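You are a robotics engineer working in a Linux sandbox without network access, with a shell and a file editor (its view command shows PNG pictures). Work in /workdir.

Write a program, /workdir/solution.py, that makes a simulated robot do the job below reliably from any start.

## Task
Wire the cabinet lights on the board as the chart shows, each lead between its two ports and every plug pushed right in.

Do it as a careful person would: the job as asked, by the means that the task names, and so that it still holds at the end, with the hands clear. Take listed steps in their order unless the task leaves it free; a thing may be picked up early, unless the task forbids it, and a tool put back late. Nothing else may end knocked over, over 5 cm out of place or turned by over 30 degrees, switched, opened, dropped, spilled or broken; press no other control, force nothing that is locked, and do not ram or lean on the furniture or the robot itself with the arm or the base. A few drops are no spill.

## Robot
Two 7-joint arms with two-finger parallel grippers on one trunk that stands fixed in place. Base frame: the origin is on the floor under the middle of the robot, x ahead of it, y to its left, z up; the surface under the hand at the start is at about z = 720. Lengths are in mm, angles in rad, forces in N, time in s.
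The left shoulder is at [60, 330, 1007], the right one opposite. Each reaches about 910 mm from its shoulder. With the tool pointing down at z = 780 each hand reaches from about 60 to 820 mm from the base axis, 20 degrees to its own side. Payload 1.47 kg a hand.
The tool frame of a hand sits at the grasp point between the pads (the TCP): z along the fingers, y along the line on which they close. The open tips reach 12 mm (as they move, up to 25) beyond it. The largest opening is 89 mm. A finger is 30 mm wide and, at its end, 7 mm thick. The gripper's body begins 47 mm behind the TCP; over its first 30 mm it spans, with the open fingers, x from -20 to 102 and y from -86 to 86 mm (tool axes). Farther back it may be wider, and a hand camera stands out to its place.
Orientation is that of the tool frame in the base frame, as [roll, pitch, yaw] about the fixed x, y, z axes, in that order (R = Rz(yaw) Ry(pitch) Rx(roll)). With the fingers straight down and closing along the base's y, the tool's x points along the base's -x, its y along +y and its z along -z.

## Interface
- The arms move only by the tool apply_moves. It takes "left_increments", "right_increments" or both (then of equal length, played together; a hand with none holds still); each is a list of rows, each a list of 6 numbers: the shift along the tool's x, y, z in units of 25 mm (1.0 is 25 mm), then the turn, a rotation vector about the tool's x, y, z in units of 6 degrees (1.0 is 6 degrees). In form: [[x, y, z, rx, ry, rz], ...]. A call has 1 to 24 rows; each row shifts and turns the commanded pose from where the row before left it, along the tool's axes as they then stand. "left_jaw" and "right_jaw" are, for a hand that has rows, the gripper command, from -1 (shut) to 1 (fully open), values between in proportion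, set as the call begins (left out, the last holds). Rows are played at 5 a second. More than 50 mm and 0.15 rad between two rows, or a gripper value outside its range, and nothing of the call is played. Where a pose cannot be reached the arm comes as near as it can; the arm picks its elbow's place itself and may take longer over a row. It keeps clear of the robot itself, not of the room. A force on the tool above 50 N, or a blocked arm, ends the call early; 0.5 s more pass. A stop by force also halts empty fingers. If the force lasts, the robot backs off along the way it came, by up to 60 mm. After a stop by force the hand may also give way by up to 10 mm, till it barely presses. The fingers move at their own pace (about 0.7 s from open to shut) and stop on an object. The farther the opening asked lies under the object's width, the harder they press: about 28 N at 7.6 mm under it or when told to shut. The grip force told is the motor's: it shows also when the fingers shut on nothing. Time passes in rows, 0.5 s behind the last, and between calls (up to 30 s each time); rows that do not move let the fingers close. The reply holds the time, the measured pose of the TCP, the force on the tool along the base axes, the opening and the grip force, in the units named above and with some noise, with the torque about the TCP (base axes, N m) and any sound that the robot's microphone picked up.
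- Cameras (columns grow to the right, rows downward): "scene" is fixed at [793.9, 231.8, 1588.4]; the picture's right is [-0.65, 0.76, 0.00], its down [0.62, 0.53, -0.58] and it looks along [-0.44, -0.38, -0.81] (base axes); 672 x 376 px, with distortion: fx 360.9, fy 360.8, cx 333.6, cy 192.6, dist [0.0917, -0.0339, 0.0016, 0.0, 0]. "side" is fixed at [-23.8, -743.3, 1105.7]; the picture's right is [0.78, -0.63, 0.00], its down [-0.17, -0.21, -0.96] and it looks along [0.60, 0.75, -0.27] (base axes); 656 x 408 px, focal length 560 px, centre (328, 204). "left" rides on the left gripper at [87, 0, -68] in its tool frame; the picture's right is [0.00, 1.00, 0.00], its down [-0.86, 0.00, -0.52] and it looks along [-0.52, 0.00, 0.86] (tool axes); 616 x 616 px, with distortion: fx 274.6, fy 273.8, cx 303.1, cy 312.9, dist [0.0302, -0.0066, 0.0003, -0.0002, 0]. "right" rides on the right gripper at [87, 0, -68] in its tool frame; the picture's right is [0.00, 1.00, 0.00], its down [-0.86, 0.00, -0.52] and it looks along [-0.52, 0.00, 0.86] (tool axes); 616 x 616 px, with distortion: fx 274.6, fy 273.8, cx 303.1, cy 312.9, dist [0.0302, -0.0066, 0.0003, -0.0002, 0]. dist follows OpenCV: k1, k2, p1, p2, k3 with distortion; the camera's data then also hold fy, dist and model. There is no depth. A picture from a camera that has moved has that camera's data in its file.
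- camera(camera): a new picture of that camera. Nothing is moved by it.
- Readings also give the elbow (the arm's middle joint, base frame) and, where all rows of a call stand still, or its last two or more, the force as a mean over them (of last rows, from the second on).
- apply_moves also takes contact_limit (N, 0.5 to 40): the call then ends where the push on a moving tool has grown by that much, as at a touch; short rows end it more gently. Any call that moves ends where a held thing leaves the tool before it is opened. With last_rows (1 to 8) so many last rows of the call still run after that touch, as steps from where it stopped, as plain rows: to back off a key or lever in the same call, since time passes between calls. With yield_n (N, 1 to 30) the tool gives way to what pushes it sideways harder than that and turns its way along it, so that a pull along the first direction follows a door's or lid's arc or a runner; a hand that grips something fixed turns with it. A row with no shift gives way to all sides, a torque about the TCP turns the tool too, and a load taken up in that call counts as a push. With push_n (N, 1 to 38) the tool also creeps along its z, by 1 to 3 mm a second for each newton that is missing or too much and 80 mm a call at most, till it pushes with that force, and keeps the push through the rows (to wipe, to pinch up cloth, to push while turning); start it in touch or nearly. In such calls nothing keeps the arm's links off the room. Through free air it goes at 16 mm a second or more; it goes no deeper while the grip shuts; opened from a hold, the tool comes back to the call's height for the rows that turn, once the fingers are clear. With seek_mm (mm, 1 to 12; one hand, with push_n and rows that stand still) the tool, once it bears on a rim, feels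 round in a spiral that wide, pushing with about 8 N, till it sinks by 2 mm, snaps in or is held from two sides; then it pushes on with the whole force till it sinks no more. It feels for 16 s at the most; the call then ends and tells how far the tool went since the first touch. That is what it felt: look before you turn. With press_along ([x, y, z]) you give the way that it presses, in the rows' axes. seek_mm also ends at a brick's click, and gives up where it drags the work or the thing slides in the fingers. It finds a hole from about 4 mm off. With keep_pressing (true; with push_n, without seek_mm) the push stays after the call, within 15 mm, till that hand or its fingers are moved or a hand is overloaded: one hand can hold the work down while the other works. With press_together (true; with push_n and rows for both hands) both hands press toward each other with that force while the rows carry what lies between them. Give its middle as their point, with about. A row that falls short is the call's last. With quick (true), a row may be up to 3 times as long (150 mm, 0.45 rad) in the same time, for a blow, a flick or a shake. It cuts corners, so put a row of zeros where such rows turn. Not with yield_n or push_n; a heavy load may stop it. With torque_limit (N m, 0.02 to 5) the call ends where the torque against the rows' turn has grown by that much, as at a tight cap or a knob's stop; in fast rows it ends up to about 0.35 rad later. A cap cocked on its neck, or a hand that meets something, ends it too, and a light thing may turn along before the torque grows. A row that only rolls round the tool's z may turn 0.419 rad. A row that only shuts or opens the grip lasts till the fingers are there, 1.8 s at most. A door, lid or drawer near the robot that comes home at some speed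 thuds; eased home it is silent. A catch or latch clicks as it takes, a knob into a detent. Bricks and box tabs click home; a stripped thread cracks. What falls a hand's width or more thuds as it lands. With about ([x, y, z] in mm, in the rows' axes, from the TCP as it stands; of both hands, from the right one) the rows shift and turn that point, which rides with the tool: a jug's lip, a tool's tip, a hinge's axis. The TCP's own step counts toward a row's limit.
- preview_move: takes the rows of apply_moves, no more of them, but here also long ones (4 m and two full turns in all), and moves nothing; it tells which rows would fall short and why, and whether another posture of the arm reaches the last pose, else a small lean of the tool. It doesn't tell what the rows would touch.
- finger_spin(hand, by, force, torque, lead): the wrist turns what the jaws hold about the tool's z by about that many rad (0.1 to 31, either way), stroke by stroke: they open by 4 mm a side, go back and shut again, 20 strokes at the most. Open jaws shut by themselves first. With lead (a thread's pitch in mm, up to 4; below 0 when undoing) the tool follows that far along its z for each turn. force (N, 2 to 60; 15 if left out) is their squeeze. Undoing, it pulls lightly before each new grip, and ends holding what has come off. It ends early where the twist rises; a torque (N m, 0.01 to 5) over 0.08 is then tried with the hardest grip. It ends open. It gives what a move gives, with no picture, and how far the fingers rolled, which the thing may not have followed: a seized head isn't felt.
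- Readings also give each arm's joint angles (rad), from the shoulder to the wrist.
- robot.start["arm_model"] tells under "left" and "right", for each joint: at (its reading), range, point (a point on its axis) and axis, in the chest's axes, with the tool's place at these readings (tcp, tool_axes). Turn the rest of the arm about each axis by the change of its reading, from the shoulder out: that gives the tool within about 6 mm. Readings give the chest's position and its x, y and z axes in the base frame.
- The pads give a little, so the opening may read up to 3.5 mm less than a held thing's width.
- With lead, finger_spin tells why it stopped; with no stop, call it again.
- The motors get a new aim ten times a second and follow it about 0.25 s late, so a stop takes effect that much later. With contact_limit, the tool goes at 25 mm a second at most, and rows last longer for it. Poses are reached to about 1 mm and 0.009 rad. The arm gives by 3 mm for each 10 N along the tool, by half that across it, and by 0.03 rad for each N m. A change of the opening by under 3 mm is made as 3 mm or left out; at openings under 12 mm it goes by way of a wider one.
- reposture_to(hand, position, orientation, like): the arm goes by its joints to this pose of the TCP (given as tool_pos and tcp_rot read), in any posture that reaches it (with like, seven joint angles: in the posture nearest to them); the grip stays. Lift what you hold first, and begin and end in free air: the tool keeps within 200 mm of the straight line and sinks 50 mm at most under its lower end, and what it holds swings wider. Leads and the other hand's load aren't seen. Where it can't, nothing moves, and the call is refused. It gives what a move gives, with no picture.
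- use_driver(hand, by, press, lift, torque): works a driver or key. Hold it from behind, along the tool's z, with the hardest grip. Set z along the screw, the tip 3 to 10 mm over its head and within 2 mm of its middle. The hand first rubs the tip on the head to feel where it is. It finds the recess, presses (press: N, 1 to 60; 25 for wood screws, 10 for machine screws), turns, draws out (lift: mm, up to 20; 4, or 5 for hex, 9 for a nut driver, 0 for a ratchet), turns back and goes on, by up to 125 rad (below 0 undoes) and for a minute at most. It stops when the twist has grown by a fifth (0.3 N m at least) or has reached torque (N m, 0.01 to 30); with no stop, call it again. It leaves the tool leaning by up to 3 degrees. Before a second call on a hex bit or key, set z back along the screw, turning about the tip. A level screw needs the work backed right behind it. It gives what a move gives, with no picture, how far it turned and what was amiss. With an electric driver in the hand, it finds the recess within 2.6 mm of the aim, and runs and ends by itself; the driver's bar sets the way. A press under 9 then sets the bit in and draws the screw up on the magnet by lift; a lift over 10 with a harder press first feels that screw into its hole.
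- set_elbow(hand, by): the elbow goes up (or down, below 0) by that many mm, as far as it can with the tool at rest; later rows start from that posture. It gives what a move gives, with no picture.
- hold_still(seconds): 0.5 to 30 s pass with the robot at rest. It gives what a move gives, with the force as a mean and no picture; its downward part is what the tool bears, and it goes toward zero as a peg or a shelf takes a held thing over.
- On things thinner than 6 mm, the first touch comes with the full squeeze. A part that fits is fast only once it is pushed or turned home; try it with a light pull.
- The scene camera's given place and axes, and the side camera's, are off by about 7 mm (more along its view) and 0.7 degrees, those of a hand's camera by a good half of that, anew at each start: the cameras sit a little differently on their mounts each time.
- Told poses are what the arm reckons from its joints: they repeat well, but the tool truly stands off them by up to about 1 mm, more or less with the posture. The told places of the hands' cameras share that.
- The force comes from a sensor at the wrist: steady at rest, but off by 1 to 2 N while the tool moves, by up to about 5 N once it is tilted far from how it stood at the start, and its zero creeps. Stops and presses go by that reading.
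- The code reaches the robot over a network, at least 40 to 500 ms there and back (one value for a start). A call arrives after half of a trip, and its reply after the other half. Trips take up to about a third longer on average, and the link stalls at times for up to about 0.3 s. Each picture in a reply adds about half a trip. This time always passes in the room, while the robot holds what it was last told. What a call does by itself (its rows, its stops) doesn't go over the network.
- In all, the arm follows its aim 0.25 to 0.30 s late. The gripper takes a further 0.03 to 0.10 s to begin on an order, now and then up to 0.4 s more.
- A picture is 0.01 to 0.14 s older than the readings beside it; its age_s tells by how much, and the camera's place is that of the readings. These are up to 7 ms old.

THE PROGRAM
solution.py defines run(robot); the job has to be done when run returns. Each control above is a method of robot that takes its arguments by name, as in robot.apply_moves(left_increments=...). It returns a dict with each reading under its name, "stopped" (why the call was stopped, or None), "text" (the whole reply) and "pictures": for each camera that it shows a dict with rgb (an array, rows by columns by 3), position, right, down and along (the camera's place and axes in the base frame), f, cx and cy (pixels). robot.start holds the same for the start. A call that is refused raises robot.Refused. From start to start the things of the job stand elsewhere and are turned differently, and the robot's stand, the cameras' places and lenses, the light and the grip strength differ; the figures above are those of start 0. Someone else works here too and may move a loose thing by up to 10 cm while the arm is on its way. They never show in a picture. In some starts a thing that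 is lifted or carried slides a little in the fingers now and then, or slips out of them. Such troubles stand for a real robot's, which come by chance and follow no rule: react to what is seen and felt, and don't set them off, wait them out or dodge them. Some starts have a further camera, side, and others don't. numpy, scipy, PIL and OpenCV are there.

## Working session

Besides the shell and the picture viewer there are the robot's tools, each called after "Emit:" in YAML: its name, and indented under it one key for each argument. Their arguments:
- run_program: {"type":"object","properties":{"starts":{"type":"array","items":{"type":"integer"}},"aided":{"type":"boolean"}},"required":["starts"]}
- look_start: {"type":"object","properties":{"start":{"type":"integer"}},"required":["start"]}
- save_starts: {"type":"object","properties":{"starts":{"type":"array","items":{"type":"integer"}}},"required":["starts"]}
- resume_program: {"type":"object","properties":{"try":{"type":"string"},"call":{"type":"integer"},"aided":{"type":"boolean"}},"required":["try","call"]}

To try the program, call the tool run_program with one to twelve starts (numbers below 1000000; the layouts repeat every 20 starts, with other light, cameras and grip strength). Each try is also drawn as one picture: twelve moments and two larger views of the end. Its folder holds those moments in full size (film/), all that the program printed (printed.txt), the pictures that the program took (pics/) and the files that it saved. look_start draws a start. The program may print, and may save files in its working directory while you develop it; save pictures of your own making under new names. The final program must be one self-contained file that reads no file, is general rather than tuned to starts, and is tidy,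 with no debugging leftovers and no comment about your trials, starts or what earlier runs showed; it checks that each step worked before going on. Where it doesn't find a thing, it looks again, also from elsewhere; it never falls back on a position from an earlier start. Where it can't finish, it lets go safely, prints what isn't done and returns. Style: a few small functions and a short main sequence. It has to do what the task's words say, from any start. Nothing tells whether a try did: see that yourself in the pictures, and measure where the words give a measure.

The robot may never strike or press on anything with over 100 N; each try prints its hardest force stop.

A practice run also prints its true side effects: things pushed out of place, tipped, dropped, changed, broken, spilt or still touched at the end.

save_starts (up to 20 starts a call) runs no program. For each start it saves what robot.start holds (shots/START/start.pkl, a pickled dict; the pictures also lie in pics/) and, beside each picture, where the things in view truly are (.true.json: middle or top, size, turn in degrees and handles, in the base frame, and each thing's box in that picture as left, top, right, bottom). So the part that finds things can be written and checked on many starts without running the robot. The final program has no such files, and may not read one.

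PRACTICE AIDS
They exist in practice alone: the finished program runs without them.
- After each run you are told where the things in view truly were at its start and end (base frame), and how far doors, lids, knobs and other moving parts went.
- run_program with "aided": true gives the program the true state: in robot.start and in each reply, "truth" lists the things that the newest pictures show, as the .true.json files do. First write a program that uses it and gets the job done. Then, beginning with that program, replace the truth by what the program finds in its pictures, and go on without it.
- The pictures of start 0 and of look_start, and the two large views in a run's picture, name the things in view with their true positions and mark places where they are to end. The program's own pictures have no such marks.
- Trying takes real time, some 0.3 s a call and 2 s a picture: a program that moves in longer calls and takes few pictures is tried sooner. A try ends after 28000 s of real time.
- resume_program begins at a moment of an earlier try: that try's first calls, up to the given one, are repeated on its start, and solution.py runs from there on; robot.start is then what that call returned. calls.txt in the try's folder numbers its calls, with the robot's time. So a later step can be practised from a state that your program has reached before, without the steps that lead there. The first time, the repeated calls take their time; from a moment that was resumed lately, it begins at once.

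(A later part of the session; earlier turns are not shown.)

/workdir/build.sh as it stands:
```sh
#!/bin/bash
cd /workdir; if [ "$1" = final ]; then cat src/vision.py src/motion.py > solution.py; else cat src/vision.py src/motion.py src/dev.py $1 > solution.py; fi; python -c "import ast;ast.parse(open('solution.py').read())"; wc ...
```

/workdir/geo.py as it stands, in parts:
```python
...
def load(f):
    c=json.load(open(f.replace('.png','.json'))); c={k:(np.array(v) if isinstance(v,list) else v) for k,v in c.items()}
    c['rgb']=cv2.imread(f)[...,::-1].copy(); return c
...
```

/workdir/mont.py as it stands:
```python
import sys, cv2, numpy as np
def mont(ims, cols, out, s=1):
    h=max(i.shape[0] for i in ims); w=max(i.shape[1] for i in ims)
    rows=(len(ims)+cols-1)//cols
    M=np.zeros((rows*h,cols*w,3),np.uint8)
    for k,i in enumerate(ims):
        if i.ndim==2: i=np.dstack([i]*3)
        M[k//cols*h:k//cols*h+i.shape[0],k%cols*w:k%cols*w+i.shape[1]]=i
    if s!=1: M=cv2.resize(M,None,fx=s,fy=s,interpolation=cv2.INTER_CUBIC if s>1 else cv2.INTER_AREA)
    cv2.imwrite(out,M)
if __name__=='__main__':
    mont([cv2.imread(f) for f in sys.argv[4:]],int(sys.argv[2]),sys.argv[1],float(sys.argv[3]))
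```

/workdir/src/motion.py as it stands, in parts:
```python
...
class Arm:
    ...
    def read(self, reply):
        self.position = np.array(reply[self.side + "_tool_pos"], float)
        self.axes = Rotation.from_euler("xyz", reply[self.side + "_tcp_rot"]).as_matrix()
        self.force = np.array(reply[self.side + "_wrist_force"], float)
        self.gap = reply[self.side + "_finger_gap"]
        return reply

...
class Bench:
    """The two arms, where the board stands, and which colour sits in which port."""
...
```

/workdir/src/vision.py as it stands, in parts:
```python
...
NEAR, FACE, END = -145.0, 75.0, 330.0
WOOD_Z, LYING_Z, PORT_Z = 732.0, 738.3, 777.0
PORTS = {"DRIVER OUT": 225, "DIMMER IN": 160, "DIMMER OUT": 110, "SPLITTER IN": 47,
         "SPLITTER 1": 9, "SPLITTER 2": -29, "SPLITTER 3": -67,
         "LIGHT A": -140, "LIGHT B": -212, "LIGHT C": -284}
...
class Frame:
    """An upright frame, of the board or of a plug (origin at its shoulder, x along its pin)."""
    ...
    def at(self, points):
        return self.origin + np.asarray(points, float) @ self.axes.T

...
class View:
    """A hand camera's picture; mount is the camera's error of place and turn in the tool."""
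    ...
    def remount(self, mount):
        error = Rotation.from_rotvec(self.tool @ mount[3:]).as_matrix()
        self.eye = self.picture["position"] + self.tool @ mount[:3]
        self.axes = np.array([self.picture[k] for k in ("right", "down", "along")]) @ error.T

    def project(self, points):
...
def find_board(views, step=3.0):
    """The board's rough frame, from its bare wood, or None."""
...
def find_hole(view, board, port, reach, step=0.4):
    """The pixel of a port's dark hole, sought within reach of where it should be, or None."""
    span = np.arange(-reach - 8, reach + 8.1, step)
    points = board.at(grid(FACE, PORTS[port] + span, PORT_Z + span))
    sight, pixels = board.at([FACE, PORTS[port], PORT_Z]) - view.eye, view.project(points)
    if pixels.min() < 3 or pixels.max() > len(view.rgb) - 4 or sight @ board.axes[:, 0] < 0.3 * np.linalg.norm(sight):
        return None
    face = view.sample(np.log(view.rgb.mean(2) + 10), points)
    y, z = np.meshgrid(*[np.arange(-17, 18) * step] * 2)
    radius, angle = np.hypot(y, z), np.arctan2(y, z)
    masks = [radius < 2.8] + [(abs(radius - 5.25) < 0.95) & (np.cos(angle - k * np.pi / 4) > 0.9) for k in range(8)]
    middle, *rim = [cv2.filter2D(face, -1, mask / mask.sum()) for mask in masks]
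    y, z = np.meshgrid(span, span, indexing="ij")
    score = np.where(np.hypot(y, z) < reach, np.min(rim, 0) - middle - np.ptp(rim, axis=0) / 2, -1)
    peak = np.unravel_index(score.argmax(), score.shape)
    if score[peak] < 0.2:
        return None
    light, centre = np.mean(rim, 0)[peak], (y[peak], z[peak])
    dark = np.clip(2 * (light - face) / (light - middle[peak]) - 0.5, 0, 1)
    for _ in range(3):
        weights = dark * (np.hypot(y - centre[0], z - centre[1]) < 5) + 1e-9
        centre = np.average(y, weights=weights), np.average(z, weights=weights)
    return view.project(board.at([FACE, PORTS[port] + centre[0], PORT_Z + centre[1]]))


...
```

```bash
cd /workdir && ls runs | tail -12; head -60 runs/009_start21/log.txt | cut -c1-220; cat t12.py; cat t13.py; cat t10.py
```

```text
003_start7
004_start0
005_start0
006_start0
006_start1
006_start10
007_start0
008_start0
009_start21
009_start26
009_start30
009_start31
>> calibrate
#1 shot 0 l board [0 0 0] 0 [([633.0, -80.0], -3.0)] red(678,223,738;-3,90) red(674,153,738;-3,90) yel(672,113,738;-3,90) yel(668,43,738;-3,90) blu(652,-236,738;-3,90) blu(643,-386,738;-3,90) gre(659,-107,738;-3,90) gre(
#2 shot 1 r board [0 0 0] 0 [([633.0, -80.0], -3.0)] red(678,223,738;-3,90) red(674,153,738;-3,90) yel(672,113,738;-3,90) yel(668,43,738;-3,90) blu(652,-236,738;-3,90) blu(643,-386,738;-3,90) gre(659,-107,738;-3,90) gre(
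#3 4s rep l [-39.9 230.1 949.9] F [-0.1  0.2 -0.2] g 88.7 [-0.6  0.4  1.1  1.8 -0.5  1.  -2.3] [ 204  369 1264]
#4 10s rep r [ -40.3 -230.3  949.8] F [-0.1 -0.1 -0.2] g 88.7 [-1.3  0.5  1.5  2.  -0.7  1.  -2.4] [ 146 -450 1264]
#5 12s app l [ 46.2  66.  849.9] F [0.1 0.2 0.4] g 23.9 [-0.   1.   0.9  1.3 -0.9  1.  -2.6] [ 319  299 1148]
#6 shot 2 l board [627. -78.   0.] -3 [([633.0, -80.0], -3.0)] red(35,303,738;0,90) red(35,233,738;0,90) yel(35,193,738;0,90) yel(35,123,738;0,90) blu(33,-156,738;0,90) blu(32,-307,738;0,90) gre(33,-27,738;0,90) gre(33,-
#7 15s app l [ 43.6  63.5 850.6] F [-0.2  0.2  0.4] g 23.9 [-0.3  1.   1.   1.5 -0.8  0.6 -2.3] [ 323  359 1144]
#8 shot 3 l board [627. -78.   0.] -3 [([633.0, -80.0], -3.0)] red(35,303,738;0,90) red(35,233,738;0,90) yel(35,193,738;0,90) yel(35,123,738;0,90) blu(33,-156,738;0,90) blu(32,-307,738;0,90) gre(33,-27,738;0,90) gre(33,-
#9 17s app l [ 19.8 105.  819.9] F [-0.1 -0.4 -0.1] g 23.9 [ 0.1  0.7  0.5  1.8 -1.4  0.5 -1.6] [ 276  291 1208]
#10 shot 4 l board [627. -78.   0.] -3 [([633.0, -80.0], -3.0)] red(35,303,738;0,90) red(35,233,738;0,90) yel(35,193,738;0,90) yel(35,123,738;0,90) blu(33,-156,738;0,90) blu(32,-307,738;0,90) gre(33,-27,738;0,90) gre(33,
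#11 19s app l [ 44.7 134.8 849.2] F [-0.2 -0.2 -0.2] g 23.9 [ 0.3  0.9  0.5  1.2 -1.   1.3 -2.3] [ 303  236 1152]
#12 shot 5 l board [627. -78.   0.] -3 [([633.0, -80.0], -3.0)] red(35,303,738;0,90) red(35,233,738;0,90) yel(35,193,738;0,90) yel(35,123,738;0,90) blu(33,-156,738;0,90) blu(32,-307,738;0,90) gre(33,-27,738;0,90) gre(33,
#13 22s app l [ 51.1 135.  850.6] F [ 0.  -0.7 -0.4] g 23.9 [ 0.1  0.8  0.6  1.3 -0.8  1.  -1.8] [ 302  281 1173]
#14 shot 6 l board [627. -78.   0.] -3 [([633.0, -80.0], -3.0)] red(35,303,738;0,90) red(35,233,738;0,90) yel(35,193,738;0,90) yel(35,123,738;0,90) blu(33,-156,738;0,90) blu(32,-307,738;0,90) gre(33,-27,738;0,90) gre(33,
#15 24s app l [ 69.7 165.4 860.2] F [ 0.1 -0.2 -0.5] g 23.9 [ 0.   1.   0.7  0.9 -0.6  1.4 -2.6] [ 332  286 1120]
#16 shot 7 l board [627. -78.   0.] -3 [([633.0, -80.0], -3.0)] red(35,303,738;0,90) red(35,233,738;0,90) yel(35,193,738;0,90) yel(35,123,738;0,90) blu(33,-156,738;0,90) blu(32,-307,738;0,90) gre(33,-27,738;0,90) gre(33,
#17 26s rep l [-40.3 229.5 949.7] F [ 0.  -0.2  0. ] g 23.9 [-0.6  0.4  1.1  1.8 -0.5  1.  -2.3] [ 204  369 1264]
#18 28s app r [ 46.9 -64.9 850.4] F [0.4 0.4 0.2] g 23.9 [-0.5  0.9  1.1  1.7 -1.   0.9 -2.6] [ 289 -415 1177]
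#19 shot 8 r board [627. -78.   0.] -3 [([633.0, -80.0], -3.0)] red(35,303,738;0,90) red(35,233,738;0,90) yel(35,193,738;0,90) yel(35,123,738;0,90) blu(33,-156,738;0,90) blu(32,-307,738;0,90) gre(33,-27,738;0,90) gre(33,
#20 31s app r [ 43.2 -64.5 849.9] F [-0.5  0.2  0. ] g 23.9 [-0.8  1.   1.1  1.8 -0.9  0.6 -2.3] [ 274 -467 1159]
#21 shot 9 r board [627. -78.   0.] -3 [([633.0, -80.0], -3.0)] red(35,303,738;0,90) red(35,233,738;0,90) yel(35,193,738;0,90) yel(35,123,738;0,90) blu(33,-156,738;0,90) blu(32,-307,738;0,90) gre(33,-27,738;0,90) gre(33,
#22 33s app r [  20.5 -105.2  819.9] F [ 0.1  0.3 -0.2] g 23.9 [-0.5  0.6  0.7  2.  -1.6  0.4 -1.6] [ 247 -384 1232]
#23 shot 10 r board [627. -78.   0.] -3 [([633.0, -80.0], -3.0)] red(35,303,738;0,90) red(35,233,738;0,90) yel(35,193,738;0,90) yel(35,123,738;0,90) blu(33,-156,738;0,90) blu(32,-307,738;0,90) gre(33,-27,738;0,90) gre(33
#24 35s app r [  44.6 -134.9  850.1] F [ 0.  -0.1 -0.6] g 23.9 [-0.2  0.7  0.8  1.6 -1.1  1.2 -2.2] [ 283 -346 1204]
#25 shot 11 r board [627. -78.   0.] -3 [([633.0, -80.0], -3.0)] red(35,303,738;0,90) red(35,233,738;0,90) yel(35,193,738;0,90) yel(35,123,738;0,90) blu(33,-156,738;0,90) blu(32,-307,738;0,90) gre(33,-27,738;0,90) gre(33
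#26 38s app r [  50.9 -134.8  850.3] F [-0.1 -0.1 -0.1] g 23.9 [-0.4  0.7  0.8  1.7 -0.9  0.9 -1.8] [ 270 -383 1209]
#27 shot 12 r board [627. -78.   0.] -3 [([633.0, -80.0], -3.0)] red(35,303,738;0,90) red(35,233,738;0,90) yel(35,193,738;0,90) yel(35,123,738;0,90) blu(33,-156,738;0,90) blu(32,-307,738;0,90) gre(33,-27,738;0,90) gre(33
#28 40s app r [  69.3 -164.9  859.9] F [-0.2  0.1 -0.1] g 23.9 [-0.5  0.9  0.9  1.4 -0.7  1.2 -2.6] [ 299 -408 1167]
#29 shot 13 r board [627. -78.   0.] -3 [([633.0, -80.0], -3.0)] red(35,303,738;0,90) red(35,233,738;0,90) yel(35,193,738;0,90) yel(35,123,738;0,90) blu(33,-156,738;0,90) blu(32,-307,738;0,90) gre(33,-27,738;0,90) gre(33
#30 41s app r [  69.3 -165.6  879.7] F [-0.2 -0.1 -0.2] g 23.9 [-0.5  0.9  1.   1.4 -0.7  1.3 -2.6] [ 294 -406 1173]
#31 43s rep r [ -40.3 -229.5  949.8] F [ 0.   0.1 -0.2] g 23.9 [-1.3  0.5  1.5  2.  -0.7  1.  -2.4] [ 145 -448 1266]
!! calibrate Trouble("the ports' holes do not fit together")
>> calibrate
#32 shot 14 l board [633.1 -80.7  -0. ] -3.07 [([633.0, -80.0], -3.0)] red(29,306,738;0,90) red(28,236,738;0,90) yel(29,195,738;0,90) yel(28,125,738;0,90) blu(27,-154,738;0,90) blu(26,-304,738;0,90) gre(27,-25,738;0,90) 
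#33 shot 15 r board [633.1 -80.7  -0. ] -3.07 [([633.0, -80.0], -3.0)] red(29,306,738;0,90) red(28,236,738;0,90) yel(29,195,738;0,90) yel(28,125,738;0,90) blu(27,-154,738;0,90) blu(26,-304,738;0,90) gre(27,-25,738;0,90) 
#34 49s rep l [-39.8 230.6 950. ] F [0.1 0.1 0. ] g 23.9 [-0.8  1.1  1.7  1.7 -1.3  1.5 -2. ] [ 286  470 1139]
#35 50s rep r [ -39.9 -230.1  949.8] F [-0.2  0.2 -0.1] g 23.9 [-1.3  0.5  1.5  2.  -0.6  1.  -2.4] [ 150 -443 1266]
#36 53s app l [ 45.4  65.7 849.8] F [-0.3 -0.1  0.1] g 23.9 [-0.2  1.3  1.5  1.3 -1.5  1.3 -2.5] [ 352  332 1066]
#37 shot 16 l board [633. -78.   0.] -3 [([633.0, -80.0], -3.0)] red(29,303,738;0,90) red(29,233,738;0,90) yel(29,193,738;0,90) yel(29,123,738;0,90) blu(27,-157,738;0,90) blu(26,-307,738;0,90) gre(27,-28,738;0,90) gre(27
#38 55s app l [ 44.7  65.7 850.3] F [-0.3  0.2  0.4] g 23.9 [-0.4  1.5  1.5  1.5 -1.5  1.  -2.1] [ 347  400 1031]
#39 shot 17 l board [633. -78.   0.] -3 [([633.0, -80.0], -3.0)] red(29,303,738;0,90) red(29,233,738;0,90) yel(29,193,738;0,90) yel(29,123,738;0,90) blu(27,-157,738;0,90) blu(26,-307,738;0,90) gre(27,-28,738;0,90) gre(27
#40 58s app l [ 19.6 102.9 818.1] F [-0.4 -0.3  0. ] g 23.9 [-0.4  1.2  1.3  1.8 -1.9  1.1 -1.7] [ 336  400 1093]
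#41 shot 18 l board [633. -78.   0.] -3 [([633.0, -80.0], -3.0)] red(29,303,738;0,90) red(29,233,738;0,90) yel(29,193,738;0,90) yel(29,123,738;0,90) blu(27,-157,738;0,90) blu(26,-307,738;0,90) gre(27,-28,738;0,90) gre(27
#42 60s app l [ 44.8 135.4 850.7] F [-0.6 -0.6 -0.9] g 23.9 [-0.   1.2  1.2  1.1 -1.6  1.6 -2.2] [ 340  282 1093]
#43 shot 19 l board [633. -78.   0.] -3 [([633.0, -80.0], -3.0)] red(29,303,738;0,90) red(29,233,738;0,90) yel(29,193,738;0,90) yel(29,123,738;0,90) blu(27,-157,738;0,90) blu(26,-307,738;0,90) gre(27,-28,738;0,90) gre(27
#44 62s app l [ 49.3 134.6 849.9] F [-0.4 -0.8  0.3] g 23.9 [-0.2  1.3  1.4  1.3 -1.5  1.5 -1.6] [ 346  340 1088]
#45 shot 20 l board [633. -78.   0.] -3 [([633.0, -80.0], -3.0)] red(29,303,738;0,90) red(29,233,738;0,90) yel(29,193,738;0,90) yel(29,123,738;0,90) blu(27,-157,738;0,90) blu(26,-307,738;0,90) gre(27,-28,738;0,90) gre(27
#46 65s app l [ 70.3 164.6 859.3] F [ 0.2 -0.1  0.5] g 23.9 [-0.1  1.3  1.4  0.8 -1.3  1.6 -2.5] [ 350  302 1067]
#47 shot 21 l board [633. -78.   0.] -3 [([633.0, -80.0], -3.0)] red(29,303,738;0,90) red(29,233,738;0,90) yel(29,193,738;0,90) yel(29,123,738;0,90) blu(27,-157,738;0,90) blu(26,-307,738;0,90) gre(27,-28,738;0,90) gre(27
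#48 66s app l [ 70.5 165.4 880. ] F [-0.1  0.2 -0.1] g 23.9 [-0.1  1.3  1.4  0.8 -1.3  1.7 -2.5] [ 347  296 1077]
#49 68s rep l [-39.9 230.  950.5] F [-0.1 -0.4  0.1] g 23.9 [-0.8  1.   1.6  1.7 -1.2  1.5 -2. ] [ 276  463 1160]
#50 70s app r [ 46.1 -65.8 849.8] F [ 0.3 -0.5 -0.2] g 23.9 [-0.5  0.9  1.1  1.7 -1.   0.9 -2.6] [ 291 -410 1177]
#51 shot 22 r board [633. -78.   0.] -3 [([633.0, -80.0], -3.0)] red(29,303,738;0,90) red(29,233,738;0,90) yel(29,193,738;0,90) yel(29,123,738;0,90) blu(27,-157,738;0,90) blu(26,-307,738;0,90) gre(27,-28,738;0,90) gre(27
#52 72s app r [ 44.2 -64.6 850.8] F [ 0.  -0.2 -0.1] g 23.9 [-0.7  1.   1.1  1.8 -0.9  0.6 -2.3] [ 278 -468 1154]
#53 shot 23 r board [633. -78.   0.] -3 [([633.0, -80.0], -3.0)] red(29,303,738;0,90) red(29,233,738;0,90) yel(29,193,738;0,90) yel(29,123,738;0,90) blu(27,-157,738;0,90) blu(26,-307,738;0,90) gre(27,-28,738;0,90) gre(27
#54 75s app r [  19.7 -105.1  819.9] F [ 0.1 -0.1 -0.1] g 23.9 [-0.4  0.6  0.7  2.  -1.6  0.4 -1.6] [ 250 -382 1230]
#55 shot 24 r board [633. -78.   0.] -3 [([633.0, -80.0], -3.0)] red(29,303,738;0,90) red(29,233,738;0,90) yel(29,193,738;0,90) yel(29,123,738;0,90) blu(27,-157,738;0,90) blu(26,-307,738;0,90) gre(27,-28,738;0,90) gre(27
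#56 77s app r [  45.  -135.1  849. ] F [ 0.2 -0.6 -0.1] g 23.9 [-0.2  0.7  0.7  1.6 -1.1  1.2 -2.2] [ 285 -343 1200]
#57 shot 25 r board [633. -78.   0.] -3 [([633.0, -80.0], -3.0)] red(29,303,738;0,90) red(29,233,738;0,90) yel(29,193,738;0,90) yel(29,123,738;0,90) blu(27,-157,738;0,90) blu(26,-307,738;0,90) gre(27,-28,738;0,90) gre(27
import pickle,sys,time
src=open('src/vision.py').read().replace("    if score[peak] < 0.03:","    global SC; SC=score[peak]\n    if score[peak] < 0.03:")
exec(src)
np.set_printoptions(precision=1,suppress=True,linewidth=200)
D=pickle.load(open('ds/a.pkl','rb')); good=[];bad=[]
for i,d in enumerate(D):
    if d['run'].startswith('3/') or d['tag'] in('pushed','held','pulled'): continue
    v=View(d['pic'],__import__('types').SimpleNamespace(axes=d['R'],position=d['p'],gap=d['gap'],mount=d['m'])); tb=[t for t in d['T'] if t['name']=='lighting board']
    if not tb: continue
    b=Frame(*tb[0]['centre'][:2],0,tb[0]['yaw']+90)
    C=[b.local(np.array(t['centre'])) for t in d['T'] if 'plug' in t['name']]
    free=[p for p in PORTS if not any(np.linalg.norm(c-[60,PORTS[p],777])<8 for c in C)]
    out=[]
    for p in free:
        SC=None; uv=find_hole(v,b,p,10)
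        near=d['tag']=='before' and abs(b.local(d['p'])[1]-PORTS[p])<10
        if uv is None:
            if near: out.append((p,'NONE',SC))
            continue
        f=least_squares(lambda x:v.project(b.at([FACE+x[0],PORTS[p]+x[1],PORT_Z]))-uv,[0,0]).x
        (good if abs(f[0])<4 and abs(f[1])<2.5 else bad).append((round(float(SC),2),i,d['tag'],p,f))
        if near: out.append((p,round(float(SC),2),f))
    if out: print(i,out)
print(np.percentile([g[0] for g in good],[0,2,5,25,50])*100,len(good))
for x in bad[:25]: print(x)
import pickle,sys,time,types
from mont import mont
exec(open('src/vision.py').read())
ims=[]; col=sys.argv[1]
for a in sys.argv[2:]:
    r,i=a.split(':'); d=pickle.load(open(f'runs/{r}/data.pkl','rb'))[int(i)]
    v=View(d['pic'],types.SimpleNamespace(axes=d['R'],position=d['p'],gap=d['gap'],mount=d['m'])); b=Frame(d['board'][0],d['board'][1],0,d['board'][2])
    tm=tint_maps(v,b)[col]; im=v.rgb[...,::-1].copy()
    F=find_plugs(v,b,col,d['seated'])
    for f,s in F: cv2.polylines(im,[v.project(f.at([[0,0,0],[-46,0,0]])).astype(np.int32)],False,(255,0,255),1)
    cv2.polylines(im,[cv2.convexHull(v.project(v.fingers).astype(np.int32))],True,(255,255,0),1)
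    ims+=[x[130:430,130:490] for x in (im,(tm*255).astype(np.uint8))]
    print(a,[(b.local(f.origin).round().tolist()[:2],round(f.yaw-b.yaw),round(float(s),2)) for f,s in F])
mont(ims,4,'v/a.png')
import pickle,sys,time
exec(open('src/vision.py').read())
np.set_printoptions(precision=1,suppress=True,linewidth=200)
D=pickle.load(open(sys.argv[1],'rb')); res=[]; t0=time.time(); n=0
for i,d in list(enumerate(D))[::int(sys.argv[2])]:
    if d['tag'] in('held','before','pushed','pulled','calibrate','hold_board','plug_in'): continue
    v=View(d['pic'],__import__('types').SimpleNamespace(axes=d['R'],position=d['p'],gap=d['gap'],mount=d['m'])); b=Frame(d['board'][0],d['board'][1],0,d['board'][2])
    tb=[t for t in d['T'] if t['name']=='lighting board']
    if tb and np.hypot(*(np.array(tb[0]['centre'][:2])-b.origin[:2]))>4: b=Frame(*tb[0]['centre'][:2],0,tb[0]['yaw']+90)
    for col in (sys.argv[3:] or TINTS):
        if col=='wood': continue
        T=[t for t in d['T'] if t['name']==col+' plug']
        seated=[p for p in PORTS for t in T if np.linalg.norm(b.local(np.array(t['centre']))-[60,PORTS[p],777])<12]
        F=find_plugs(v,b,col,seated); n+=1
        L=[t for t in T if t['centre'][2]<745]
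        used=set()
        for t in L:
            c=np.array(t['centre']); uv=v.project(c)
            m=[(k,f,s) for k,(f,s) in enumerate(F) if np.linalg.norm(f.at([-15,0,0])-c)<8]
            if m:
                k,f,s=max(m,key=lambda q:q[2]); used|={q[0] for q in m}
                res.append((i,col,'hit',s,*f.local(c)[:2],(f.yaw-t['yaw']-90+180)%360-180,np.linalg.norm(c-v.eye),*uv,d['tag']))
            elif well_seen(v,b,Frame(*c,0)) and uv.min()>60 and uv[0]<556 and uv[1]<330: res.append((i,col,'miss',0,0,0,0,np.linalg.norm(c-v.eye),*uv,d['tag']))
        for k,(f,s) in enumerate(F):
            if k not in used: res.append((i,col,'false',s,*b.local(f.origin)[:2],f.yaw,0,*v.project(f.origin),d['tag']))
print((time.time()-t0)/n)
pickle.dump(res,open('ds/res.pkl','wb'))
for col in sys.argv[3:] or list(TINTS)[1:]:
    H=np.array([r[3:7] for r in res if r[1]==col and r[2]=='hit'])
    print(col,len(H),'score%',np.percentile(H[:,0]*100,[0,5,50]),'u',np.percentile(H[:,1],[0,5,50,95,100]),'v',np.percentile(H[:,2],[0,50,100]),'yaw',np.percentile(H[:,3],[0,5,50,95,100]))
for r in res:
    if r[2]=='miss' or r[2]=='false' and r[3]>.6 or r[2]=='hit' and (r[3]<.8 or abs(r[6])>10): print(*[round(x,2) if isinstance(x,float) else x for x in r])
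```

```bash
cd /workdir && cat mont.py && cat > t14.py <<'EOF'
import pickle,sys,time,types
from mont import mont
src=open('src/vision.py').read().replace("    if score[peak] < 0.2:","    global SC; SC=score[peak]\n    if score[peak] < 0.03:")
exec(src)
np.set_printoptions(precision=1,suppress=True,linewidth=200)
D=pickle.load(open(f'runs/{sys.argv[1]}/data.pkl','rb'))
ims=[]
for i in range(int(sys.argv[2]),int(sys.argv[3])):
    d=D[i]
    v=View(d['pic'],types.SimpleNamespace(axes=d['R'],position=d['p'],gap=d['gap'],mount=np.zeros(6)))
    tb=[t for t in d['T'] if t['name']=='lighting board']
    b=Frame(*tb[0]['centre'][:2],0,tb[0]['yaw']+90)
    out=[]; im=v.rgb[...,::-1].copy()
    for p in PORTS:
        SC=None; uv=find_hole(v,b,p,18)
        if SC is not None:
            out.append(f"{PORTS[p]}:{SC:.2f}"+(f"{uv-v.project(b.at([FACE,PORTS[p],PORT_Z]))}" if uv is not None else ''))
        if uv is not None: cv2.circle(im,tuple(uv.round().astype(int).tolist()),12,(255,0,255),1)
    print(i,d['side'][0],*out); ims.append(im)
mont(ims[:6],3,'v/a.png')
EOF
python t14.py 009_start21 2 14; python -c "
import pickle,numpy as np
np.set_printoptions(precision=3,suppress=True)
D=pickle.load(open('runs/009_start21/data.pkl','rb'))
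for i in (14,15,28,29): print(i,D[i]['side'],D[i]['m'],D[i]['board'],D[i]['bz'])"
```

```text
import sys, cv2, numpy as np
def mont(ims, cols, out, s=1):
    h=max(i.shape[0] for i in ims); w=max(i.shape[1] for i in ims)
    rows=(len(ims)+cols-1)//cols
    M=np.zeros((rows*h,cols*w,3),np.uint8)
    for k,i in enumerate(ims):
        if i.ndim==2: i=np.dstack([i]*3)
        M[k//cols*h:k//cols*h+i.shape[0],k%cols*w:k%cols*w+i.shape[1]]=i
    if s!=1: M=cv2.resize(M,None,fx=s,fy=s,interpolation=cv2.INTER_CUBIC if s>1 else cv2.INTER_AREA)
    cv2.imwrite(out,M)
if __name__=='__main__':
    mont([cv2.imread(f) for f in sys.argv[4:]],int(sys.argv[2]),sys.argv[1],float(sys.argv[3]))
2 l 160:0.94[ 3.  -1.9] 110:1.05[-1.1 -2.8] 47:1.03[-5.  -3.8] 9:1.50[-6.8 -4.4] -29:1.01[-8.5 -4.9] -67:1.06[-9.9 -5.5] -140:-0.02
3 l 160:0.77[ 4.6 -8.8] 110:1.08[  1.4 -10.9] 47:1.04[ -1.1 -12.8] 9:1.25[ -2.3 -13.7] -29:1.01[ -3.1 -14.6] -67:0.00 -140:-0.06 -212:-0.06
4 l 225:1.27[ 5.1 -3.2] 160:0.97[ 0.8 -4.8] 110:0.94[-2.9 -6. ] 47:0.91[-8.3 -7.4] 9:0.90[-12.   -8.3] -29:0.99[-16.3  -9.3]
5 l 225:0.84[1.8 1.1] 160:0.87[-2.3  0.3] 110:0.98[-7.2  0. ] 47:1.91[-17.5   0.4]
6 l 225:0.57[ 1.2 -3.4] 160:0.98[-1.1 -6.9] 110:1.20[ -4.5 -11.1] 47:1.05[-12.4 -18.8]
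7 l 225:0.83[ 0.2 -1.5] 160:0.95[-3.4 -4.1] 110:1.05[-6. -6.] 47:0.91[-9.3 -8.5]
8 r 160:0.74[-3.7 -5.6] 110:0.73[-2.6 -5.7] 47:0.93[-1.7 -6.3] 9:0.68[-1.  -6.6] -29:0.69[-0.4 -7. ] -67:1.02[ 0.  -7.5] -140:1.61[ 0.6 -9. ]
9 r 225:0.54[-1.6 -3.2] 160:1.07[-1.3 -4. ] 110:0.96[-0.7 -4.5] 47:1.46[-0.5 -5.4] 9:0.69[ 0.  -5.9] -29:0.95[ 0.3 -6.7] -67:1.02[ 0.6 -7.4] -140:1.51[ 1.  -9.1]
10 r 47:0.99[-3.5 -6.9] 9:1.05[-2.3 -7.1] -29:1.14[-1.4 -7.3] -67:1.06[-0.7 -7.5] -140:1.24[ 0.1 -7.9] -212:1.20[ 0.1 -8.4]
11 r -67:0.78[-2.2 -7.6] -140:1.51[-0.5 -7.1] -212:1.23[-0.1 -7. ] -284:1.15[-0.3 -7.2]
12 r -67:0.90[-0.4 -7.5] -140:1.60[ 0.  -7.5] -212:1.13[ 0.  -7.5] -284:0.94[-0.2 -7.3]
13 r -29:0.73[-2.4 -6.2] -67:0.74[-1.6 -6.6] -140:0.92[-0.7 -7.4] -212:0.95[-0.2 -8.3] -284:0.84[-0.3 -9.3]
14 left [-9.298 -1.802  2.362 -0.005  0.012 -0.021] (np.float64(633.0744250817299), np.float64(-80.66441944558484), np.float64(-3.068165040185438)) -0.006984944692716286
15 right [-2.534 -1.738 -2.581 -0.002 -0.007 -0.008] (np.float64(633.0744250817299), np.float64(-80.66441944558484), np.float64(-3.068165040185438)) -0.006984944692716286
28 left [-8.64   5.026  3.81   0.014  0.004 -0.02 ] (np.float64(634.1694218598349), np.float64(-79.67480237482496), np.float64(-3.4032849707203185)) 0.9097594045067096
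29 right [-2.956 -0.459 -3.162  0.    -0.008 -0.002] (np.float64(634.1694218598349), np.float64(-79.67480237482496), np.float64(-3.4032849707203185)) 0.9097594045067096
```

```bash
cd /workdir && python -c "
import pickle,numpy as np,glob
np.set_printoptions(precision=3,suppress=True,linewidth=200)
for r in ('21','26','30','31'):
  D=pickle.load(open(f'runs/009_start{r}/data.pkl','rb'))
  for i in (0,1): print(r,{k:(v.shape if k=='rgb' else v) for k,v in D[i]['pic'].items() if k not in('position','right','down','along')}, D[i]['R'].T@(D[i]['pic']['position']-D[i]['p']), D[i]['R'].T@D[i]['pic']['along'])
  print([d['m'] for d in D[-2:]])
for s in range(20):
  S=pickle.load(open(f'shots/{s}/start.pkl','rb'))
  print(s,[(S['pictures'][c]['rgb'].shape[0],round(S['pictures'][c]['f']),S['pictures'][c].get('model')) for c in ('left','right')])
"
```

```text
21 {'f': 274.6, 'cx': 303.1, 'cy': 312.9, 'fy': 273.8, 'dist': array([ 0.03 , -0.007,  0.   , -0.   ,  0.   ]), 'model': 'radial', 'age_s': 0.11, 'rgb': (616, 616, 3)} [ 86.525  -1.351 -67.501] [-0.517  0.     0.856]
21 {'f': 274.6, 'cx': 303.1, 'cy': 312.9, 'fy': 273.8, 'dist': array([ 0.03 , -0.007,  0.   , -0.   ,  0.   ]), 'model': 'radial', 'age_s': 0.109, 'rgb': (616, 616, 3)} [ 85.901  -0.235 -68.1  ] [-0.519 -0.001  0.855]
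[array([-8.64 ,  5.026,  3.81 ,  0.014,  0.004, -0.02 ]), array([-2.956, -0.459, -3.162,  0.   , -0.008, -0.002])]
26 {'f': 274.6, 'cx': 303.1, 'cy': 312.9, 'fy': 273.8, 'dist': array([ 0.03 , -0.007,  0.   , -0.   ,  0.   ]), 'model': 'radial', 'age_s': 0.126, 'rgb': (616, 616, 3)} [ 87.399  -0.579 -67.5  ] [-0.518  0.     0.856]
26 {'f': 274.6, 'cx': 303.1, 'cy': 312.9, 'fy': 273.8, 'dist': array([ 0.03 , -0.007,  0.   , -0.   ,  0.   ]), 'model': 'radial', 'age_s': 0.108, 'rgb': (616, 616, 3)} [ 85.863  -0.626 -68.373] [-0.518 -0.001  0.856]
[array([-3.089,  0.837, -1.545,  0.001,  0.005,  0.005]), array([ 1.119,  1.966, -0.966, -0.001, -0.002,  0.005])]
30 {'f': 274.6, 'cx': 303.1, 'cy': 312.9, 'fy': 273.8, 'dist': array([ 0.03 , -0.007,  0.   , -0.   ,  0.   ]), 'model': 'radial', 'age_s': 0.02, 'rgb': (616, 616, 3)} [ 85.1    0.29 -67.3 ] [-0.518 -0.     0.855]
30 {'f': 274.6, 'cx': 303.1, 'cy': 312.9, 'fy': 273.8, 'dist': array([ 0.03 , -0.007,  0.   , -0.   ,  0.   ]), 'model': 'radial', 'age_s': 0.028, 'rgb': (616, 616, 3)} [ 86.365   0.854 -68.174] [-0.517  0.001  0.856]
[array([ 0.441,  2.806,  6.89 , -0.   ,  0.004,  0.004]), array([-2.301,  3.419,  2.142,  0.01 , -0.002,  0.004])]
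31 {'f': 274.6, 'cx': 303.1, 'cy': 312.9, 'fy': 273.8, 'dist': array([ 0.03 , -0.007,  0.   , -0.   ,  0.   ]), 'model': 'radial', 'age_s': 0.034, 'rgb': (616, 616, 3)} [ 86.564   1.131 -67.275] [-0.517  0.002  0.856]
31 {'f': 274.6, 'cx': 303.1, 'cy': 312.9, 'fy': 273.8, 'dist': array([ 0.03 , -0.007,  0.   , -0.   ,  0.   ]), 'model': 'radial', 'age_s': 0.046, 'rgb': (616, 616, 3)} [ 86.636   0.597 -68.227] [-0.517  0.002  0.856]
[array([ 1.913,  1.222, -3.549, -0.003, -0.002,  0.012]), array([-1.361,  3.327,  1.125,  0.002, -0.004,  0.011])]
0 [(616, 275, 'radial'), (616, 275, 'radial')]
1 [(616, 275, 'radial'), (616, 275, 'radial')]
2 [(616, 275, 'radial'), (616, 275, 'radial')]
3 [(616, 275, 'radial'), (616, 275, 'radial')]
4 [(616, 275, 'radial'), (616, 275, 'radial')]
5 [(616, 275, 'radial'), (616, 275, 'radial')]
6 [(616, 275, 'radial'), (616, 275, 'radial')]
7 [(616, 275, 'radial'), (616, 275, 'radial')]
8 [(616, 275, 'radial'), (616, 275, 'radial')]
9 [(616, 275, 'radial'), (616, 275, 'radial')]
10 [(616, 275, 'radial'), (616, 275, 'radial')]
11 [(616, 275, 'radial'), (616, 275, 'radial')]
12 [(616, 275, 'radial'), (616, 275, 'radial')]
13 [(616, 275, 'radial'), (616, 275, 'radial')]
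14 [(616, 275, 'radial'), (616, 275, 'radial')]
15 [(616, 275, 'radial'), (616, 275, 'radial')]
16 [(616, 275, 'radial'), (616, 275, 'radial')]
17 [(616, 275, 'radial'), (616, 275, 'radial')]
18 [(616, 275, 'radial'), (616, 275, 'radial')]
19 [(616, 275, 'radial'), (616, 275, 'radial')]
```

View /workdir/v/a.png

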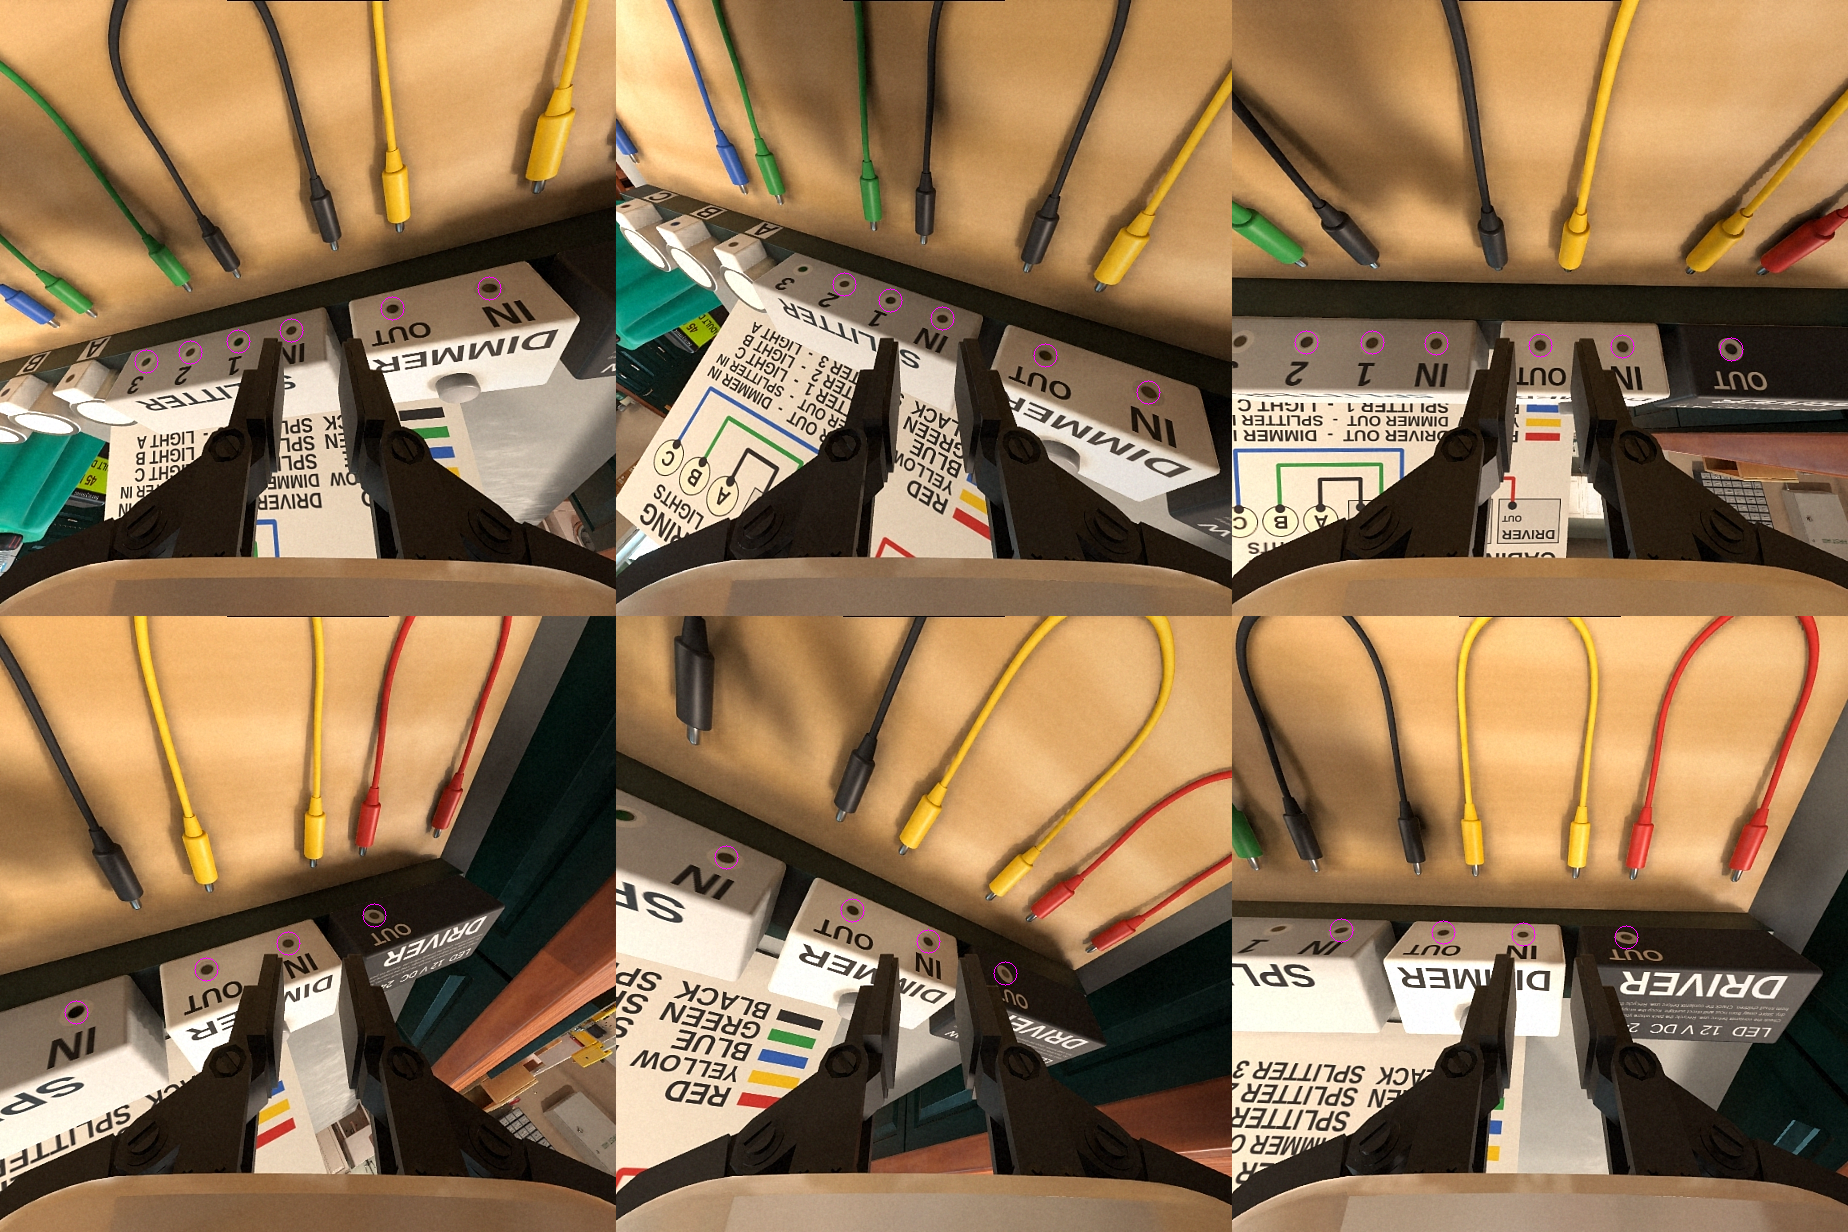

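```bash
cd /workdir && cat > t15.py <<'EOF'
import pickle,sys,time,types
exec(open('src/vision.py').read()); exec(open('src/motion.py').read())
np.set_printoptions(precision=3,suppress=True,linewidth=200)
def cal(D,idx,first,losses):
    arms=[types.SimpleNamespace(mount=np.zeros(6)) for _ in range(2)]
    bench=Bench.__new__(Bench); bench.arms=arms; bench.seated={}
    mk=lambda d: View(d['pic'],types.SimpleNamespace(axes=d['R'],position=d['p'],gap=d['gap'],mount=np.zeros(6)))
    bench.board=find_board([mk(D[i]) for i in first])
    views=[(arms[D[i]['side']=='right'],mk(D[i])) for i in idx]
    def misfit(values):
        bench.board = Frame(*values[:4])
        bench.arms[0].mount, bench.arms[1].mount = values[4:].reshape(2, 6)
        for arm, view in views:
            view.remount(arm.mount)
        errors = [view.project(bench.board.at(hole)) - pixel for view, hole, pixel in holes]
        return np.concatenate([values[2:3] / 2, values[4:] / np.repeat([10, 0.02] * 2, 3), *errors])
    values = np.r_[bench.board.origin, bench.board.yaw, np.zeros(12)]
    for reach,loss in losses:
        holes = [hole for _, view in views for hole in bench.holes(view, reach)]
        fit = least_squares(misfit, values, loss=loss, x_scale="jac"); values=fit.x
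        errors = abs(misfit(values)[13:])
        print(' ',reach,loss,len(holes),fit.nfev,np.percentile(errors,[50,80,95,100]),values)
for r in sys.argv[1:]:
    D=pickle.load(open(f'runs/{r}/data.pkl','rb'))
    print(r,[(t['centre'],t['yaw']+90) for t in D[0]['T'] if t['name']=='lighting board'])
    for L in ([(18,'cauchy'),(5,'cauchy')],[(18,'soft_l1'),(5,'cauchy')]):
        cal(D,range(2,14),(0,1),L)
        if '21' in r: cal(D,range(16,28),(14,15),L)
EOF
python t15.py 009_start21 009_start30
```

```text
009_start21 [([633.0, -80.0, 767.0], -3.0)]
  18 cauchy 63 23 [0.371 1.418 6.164 8.138] [632.801 -81.058   0.053  -3.051  -9.813  -0.596   2.541   0.003   0.015  -0.017  -2.255  -2.2    -2.723  -0.002  -0.007  -0.009]
  5 cauchy 65 12 [0.278 1.242 5.074 7.769] [633.074 -80.664  -0.007  -3.068  -9.298  -1.802   2.362  -0.005   0.012  -0.021  -2.534  -1.738  -2.581  -0.002  -0.007  -0.008]
  18 cauchy 61 54 [ 0.271  2.279  7.81  17.187] [633.464 -80.599   1.167  -3.155 -21.556   4.195  -5.271   0.008   0.077  -0.017  -3.197  -1.865  -3.7    -0.002  -0.006  -0.007]
  5 cauchy 54 14 [0.232 0.68  4.677 6.927] [633.841 -80.432   1.059  -3.186 -16.513   5.746  -0.681   0.012   0.034  -0.011  -3.531  -1.62   -3.466  -0.002  -0.006  -0.006]
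  18 soft_l1 63 15 [0.643 1.472 4.666 6.551] [632.677 -82.529  -0.526  -3.272  -7.22   -3.243   4.173   0.      0.002  -0.021  -0.982  -3.458  -1.897  -0.001  -0.012  -0.005]
  5 cauchy 68 9 [0.319 1.523 6.325 7.721] [633.092 -80.835  -0.064  -3.083  -9.137  -1.804   2.552  -0.003   0.011  -0.021  -2.493  -1.893  -2.504  -0.002  -0.007  -0.008]
  18 soft_l1 61 17 [1.043 2.865 6.164 8.179] [633.876 -82.319   0.663  -3.461 -12.438  -0.957   0.917  -0.008   0.017  -0.021  -2.259  -3.204  -2.851  -0.001  -0.011  -0.002]
  5 cauchy 63 23 [ 0.303  2.121  7.165 15.418] [633.613 -80.467   1.135  -3.153 -15.45    3.815  -2.932   0.004   0.037  -0.018  -3.463  -1.747  -3.611  -0.002  -0.005  -0.007]
009_start30 [([436.0, -110.0, 767.0], -4.0)]
  18 cauchy 63 16 [0.338 0.582 0.818 1.586] [ 436.002 -109.11     0.212   -3.782    0.073    3.052    7.066    0.001    0.004    0.005   -2.531    3.393    2.317    0.01    -0.002    0.004]
  5 cauchy 68 6 [0.335 0.588 0.847 1.63 ] [ 435.779 -109.183    0.238   -3.765    0.441    2.806    6.89    -0.       0.004    0.004   -2.301    3.419    2.142    0.01    -0.002    0.004]
  18 soft_l1 63 15 [0.343 0.583 0.772 1.484] [ 435.993 -109.15     0.196   -3.78     0.15     3.027    7.171    0.001    0.004    0.005   -2.492    3.392    2.289    0.01    -0.002    0.004]
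  5 cauchy 68 6 [0.334 0.589 0.851 1.632] [ 435.778 -109.184    0.238   -3.765    0.443    2.806    6.891   -0.       0.004    0.004   -2.301    3.416    2.141    0.01    -0.002    0.004]
```

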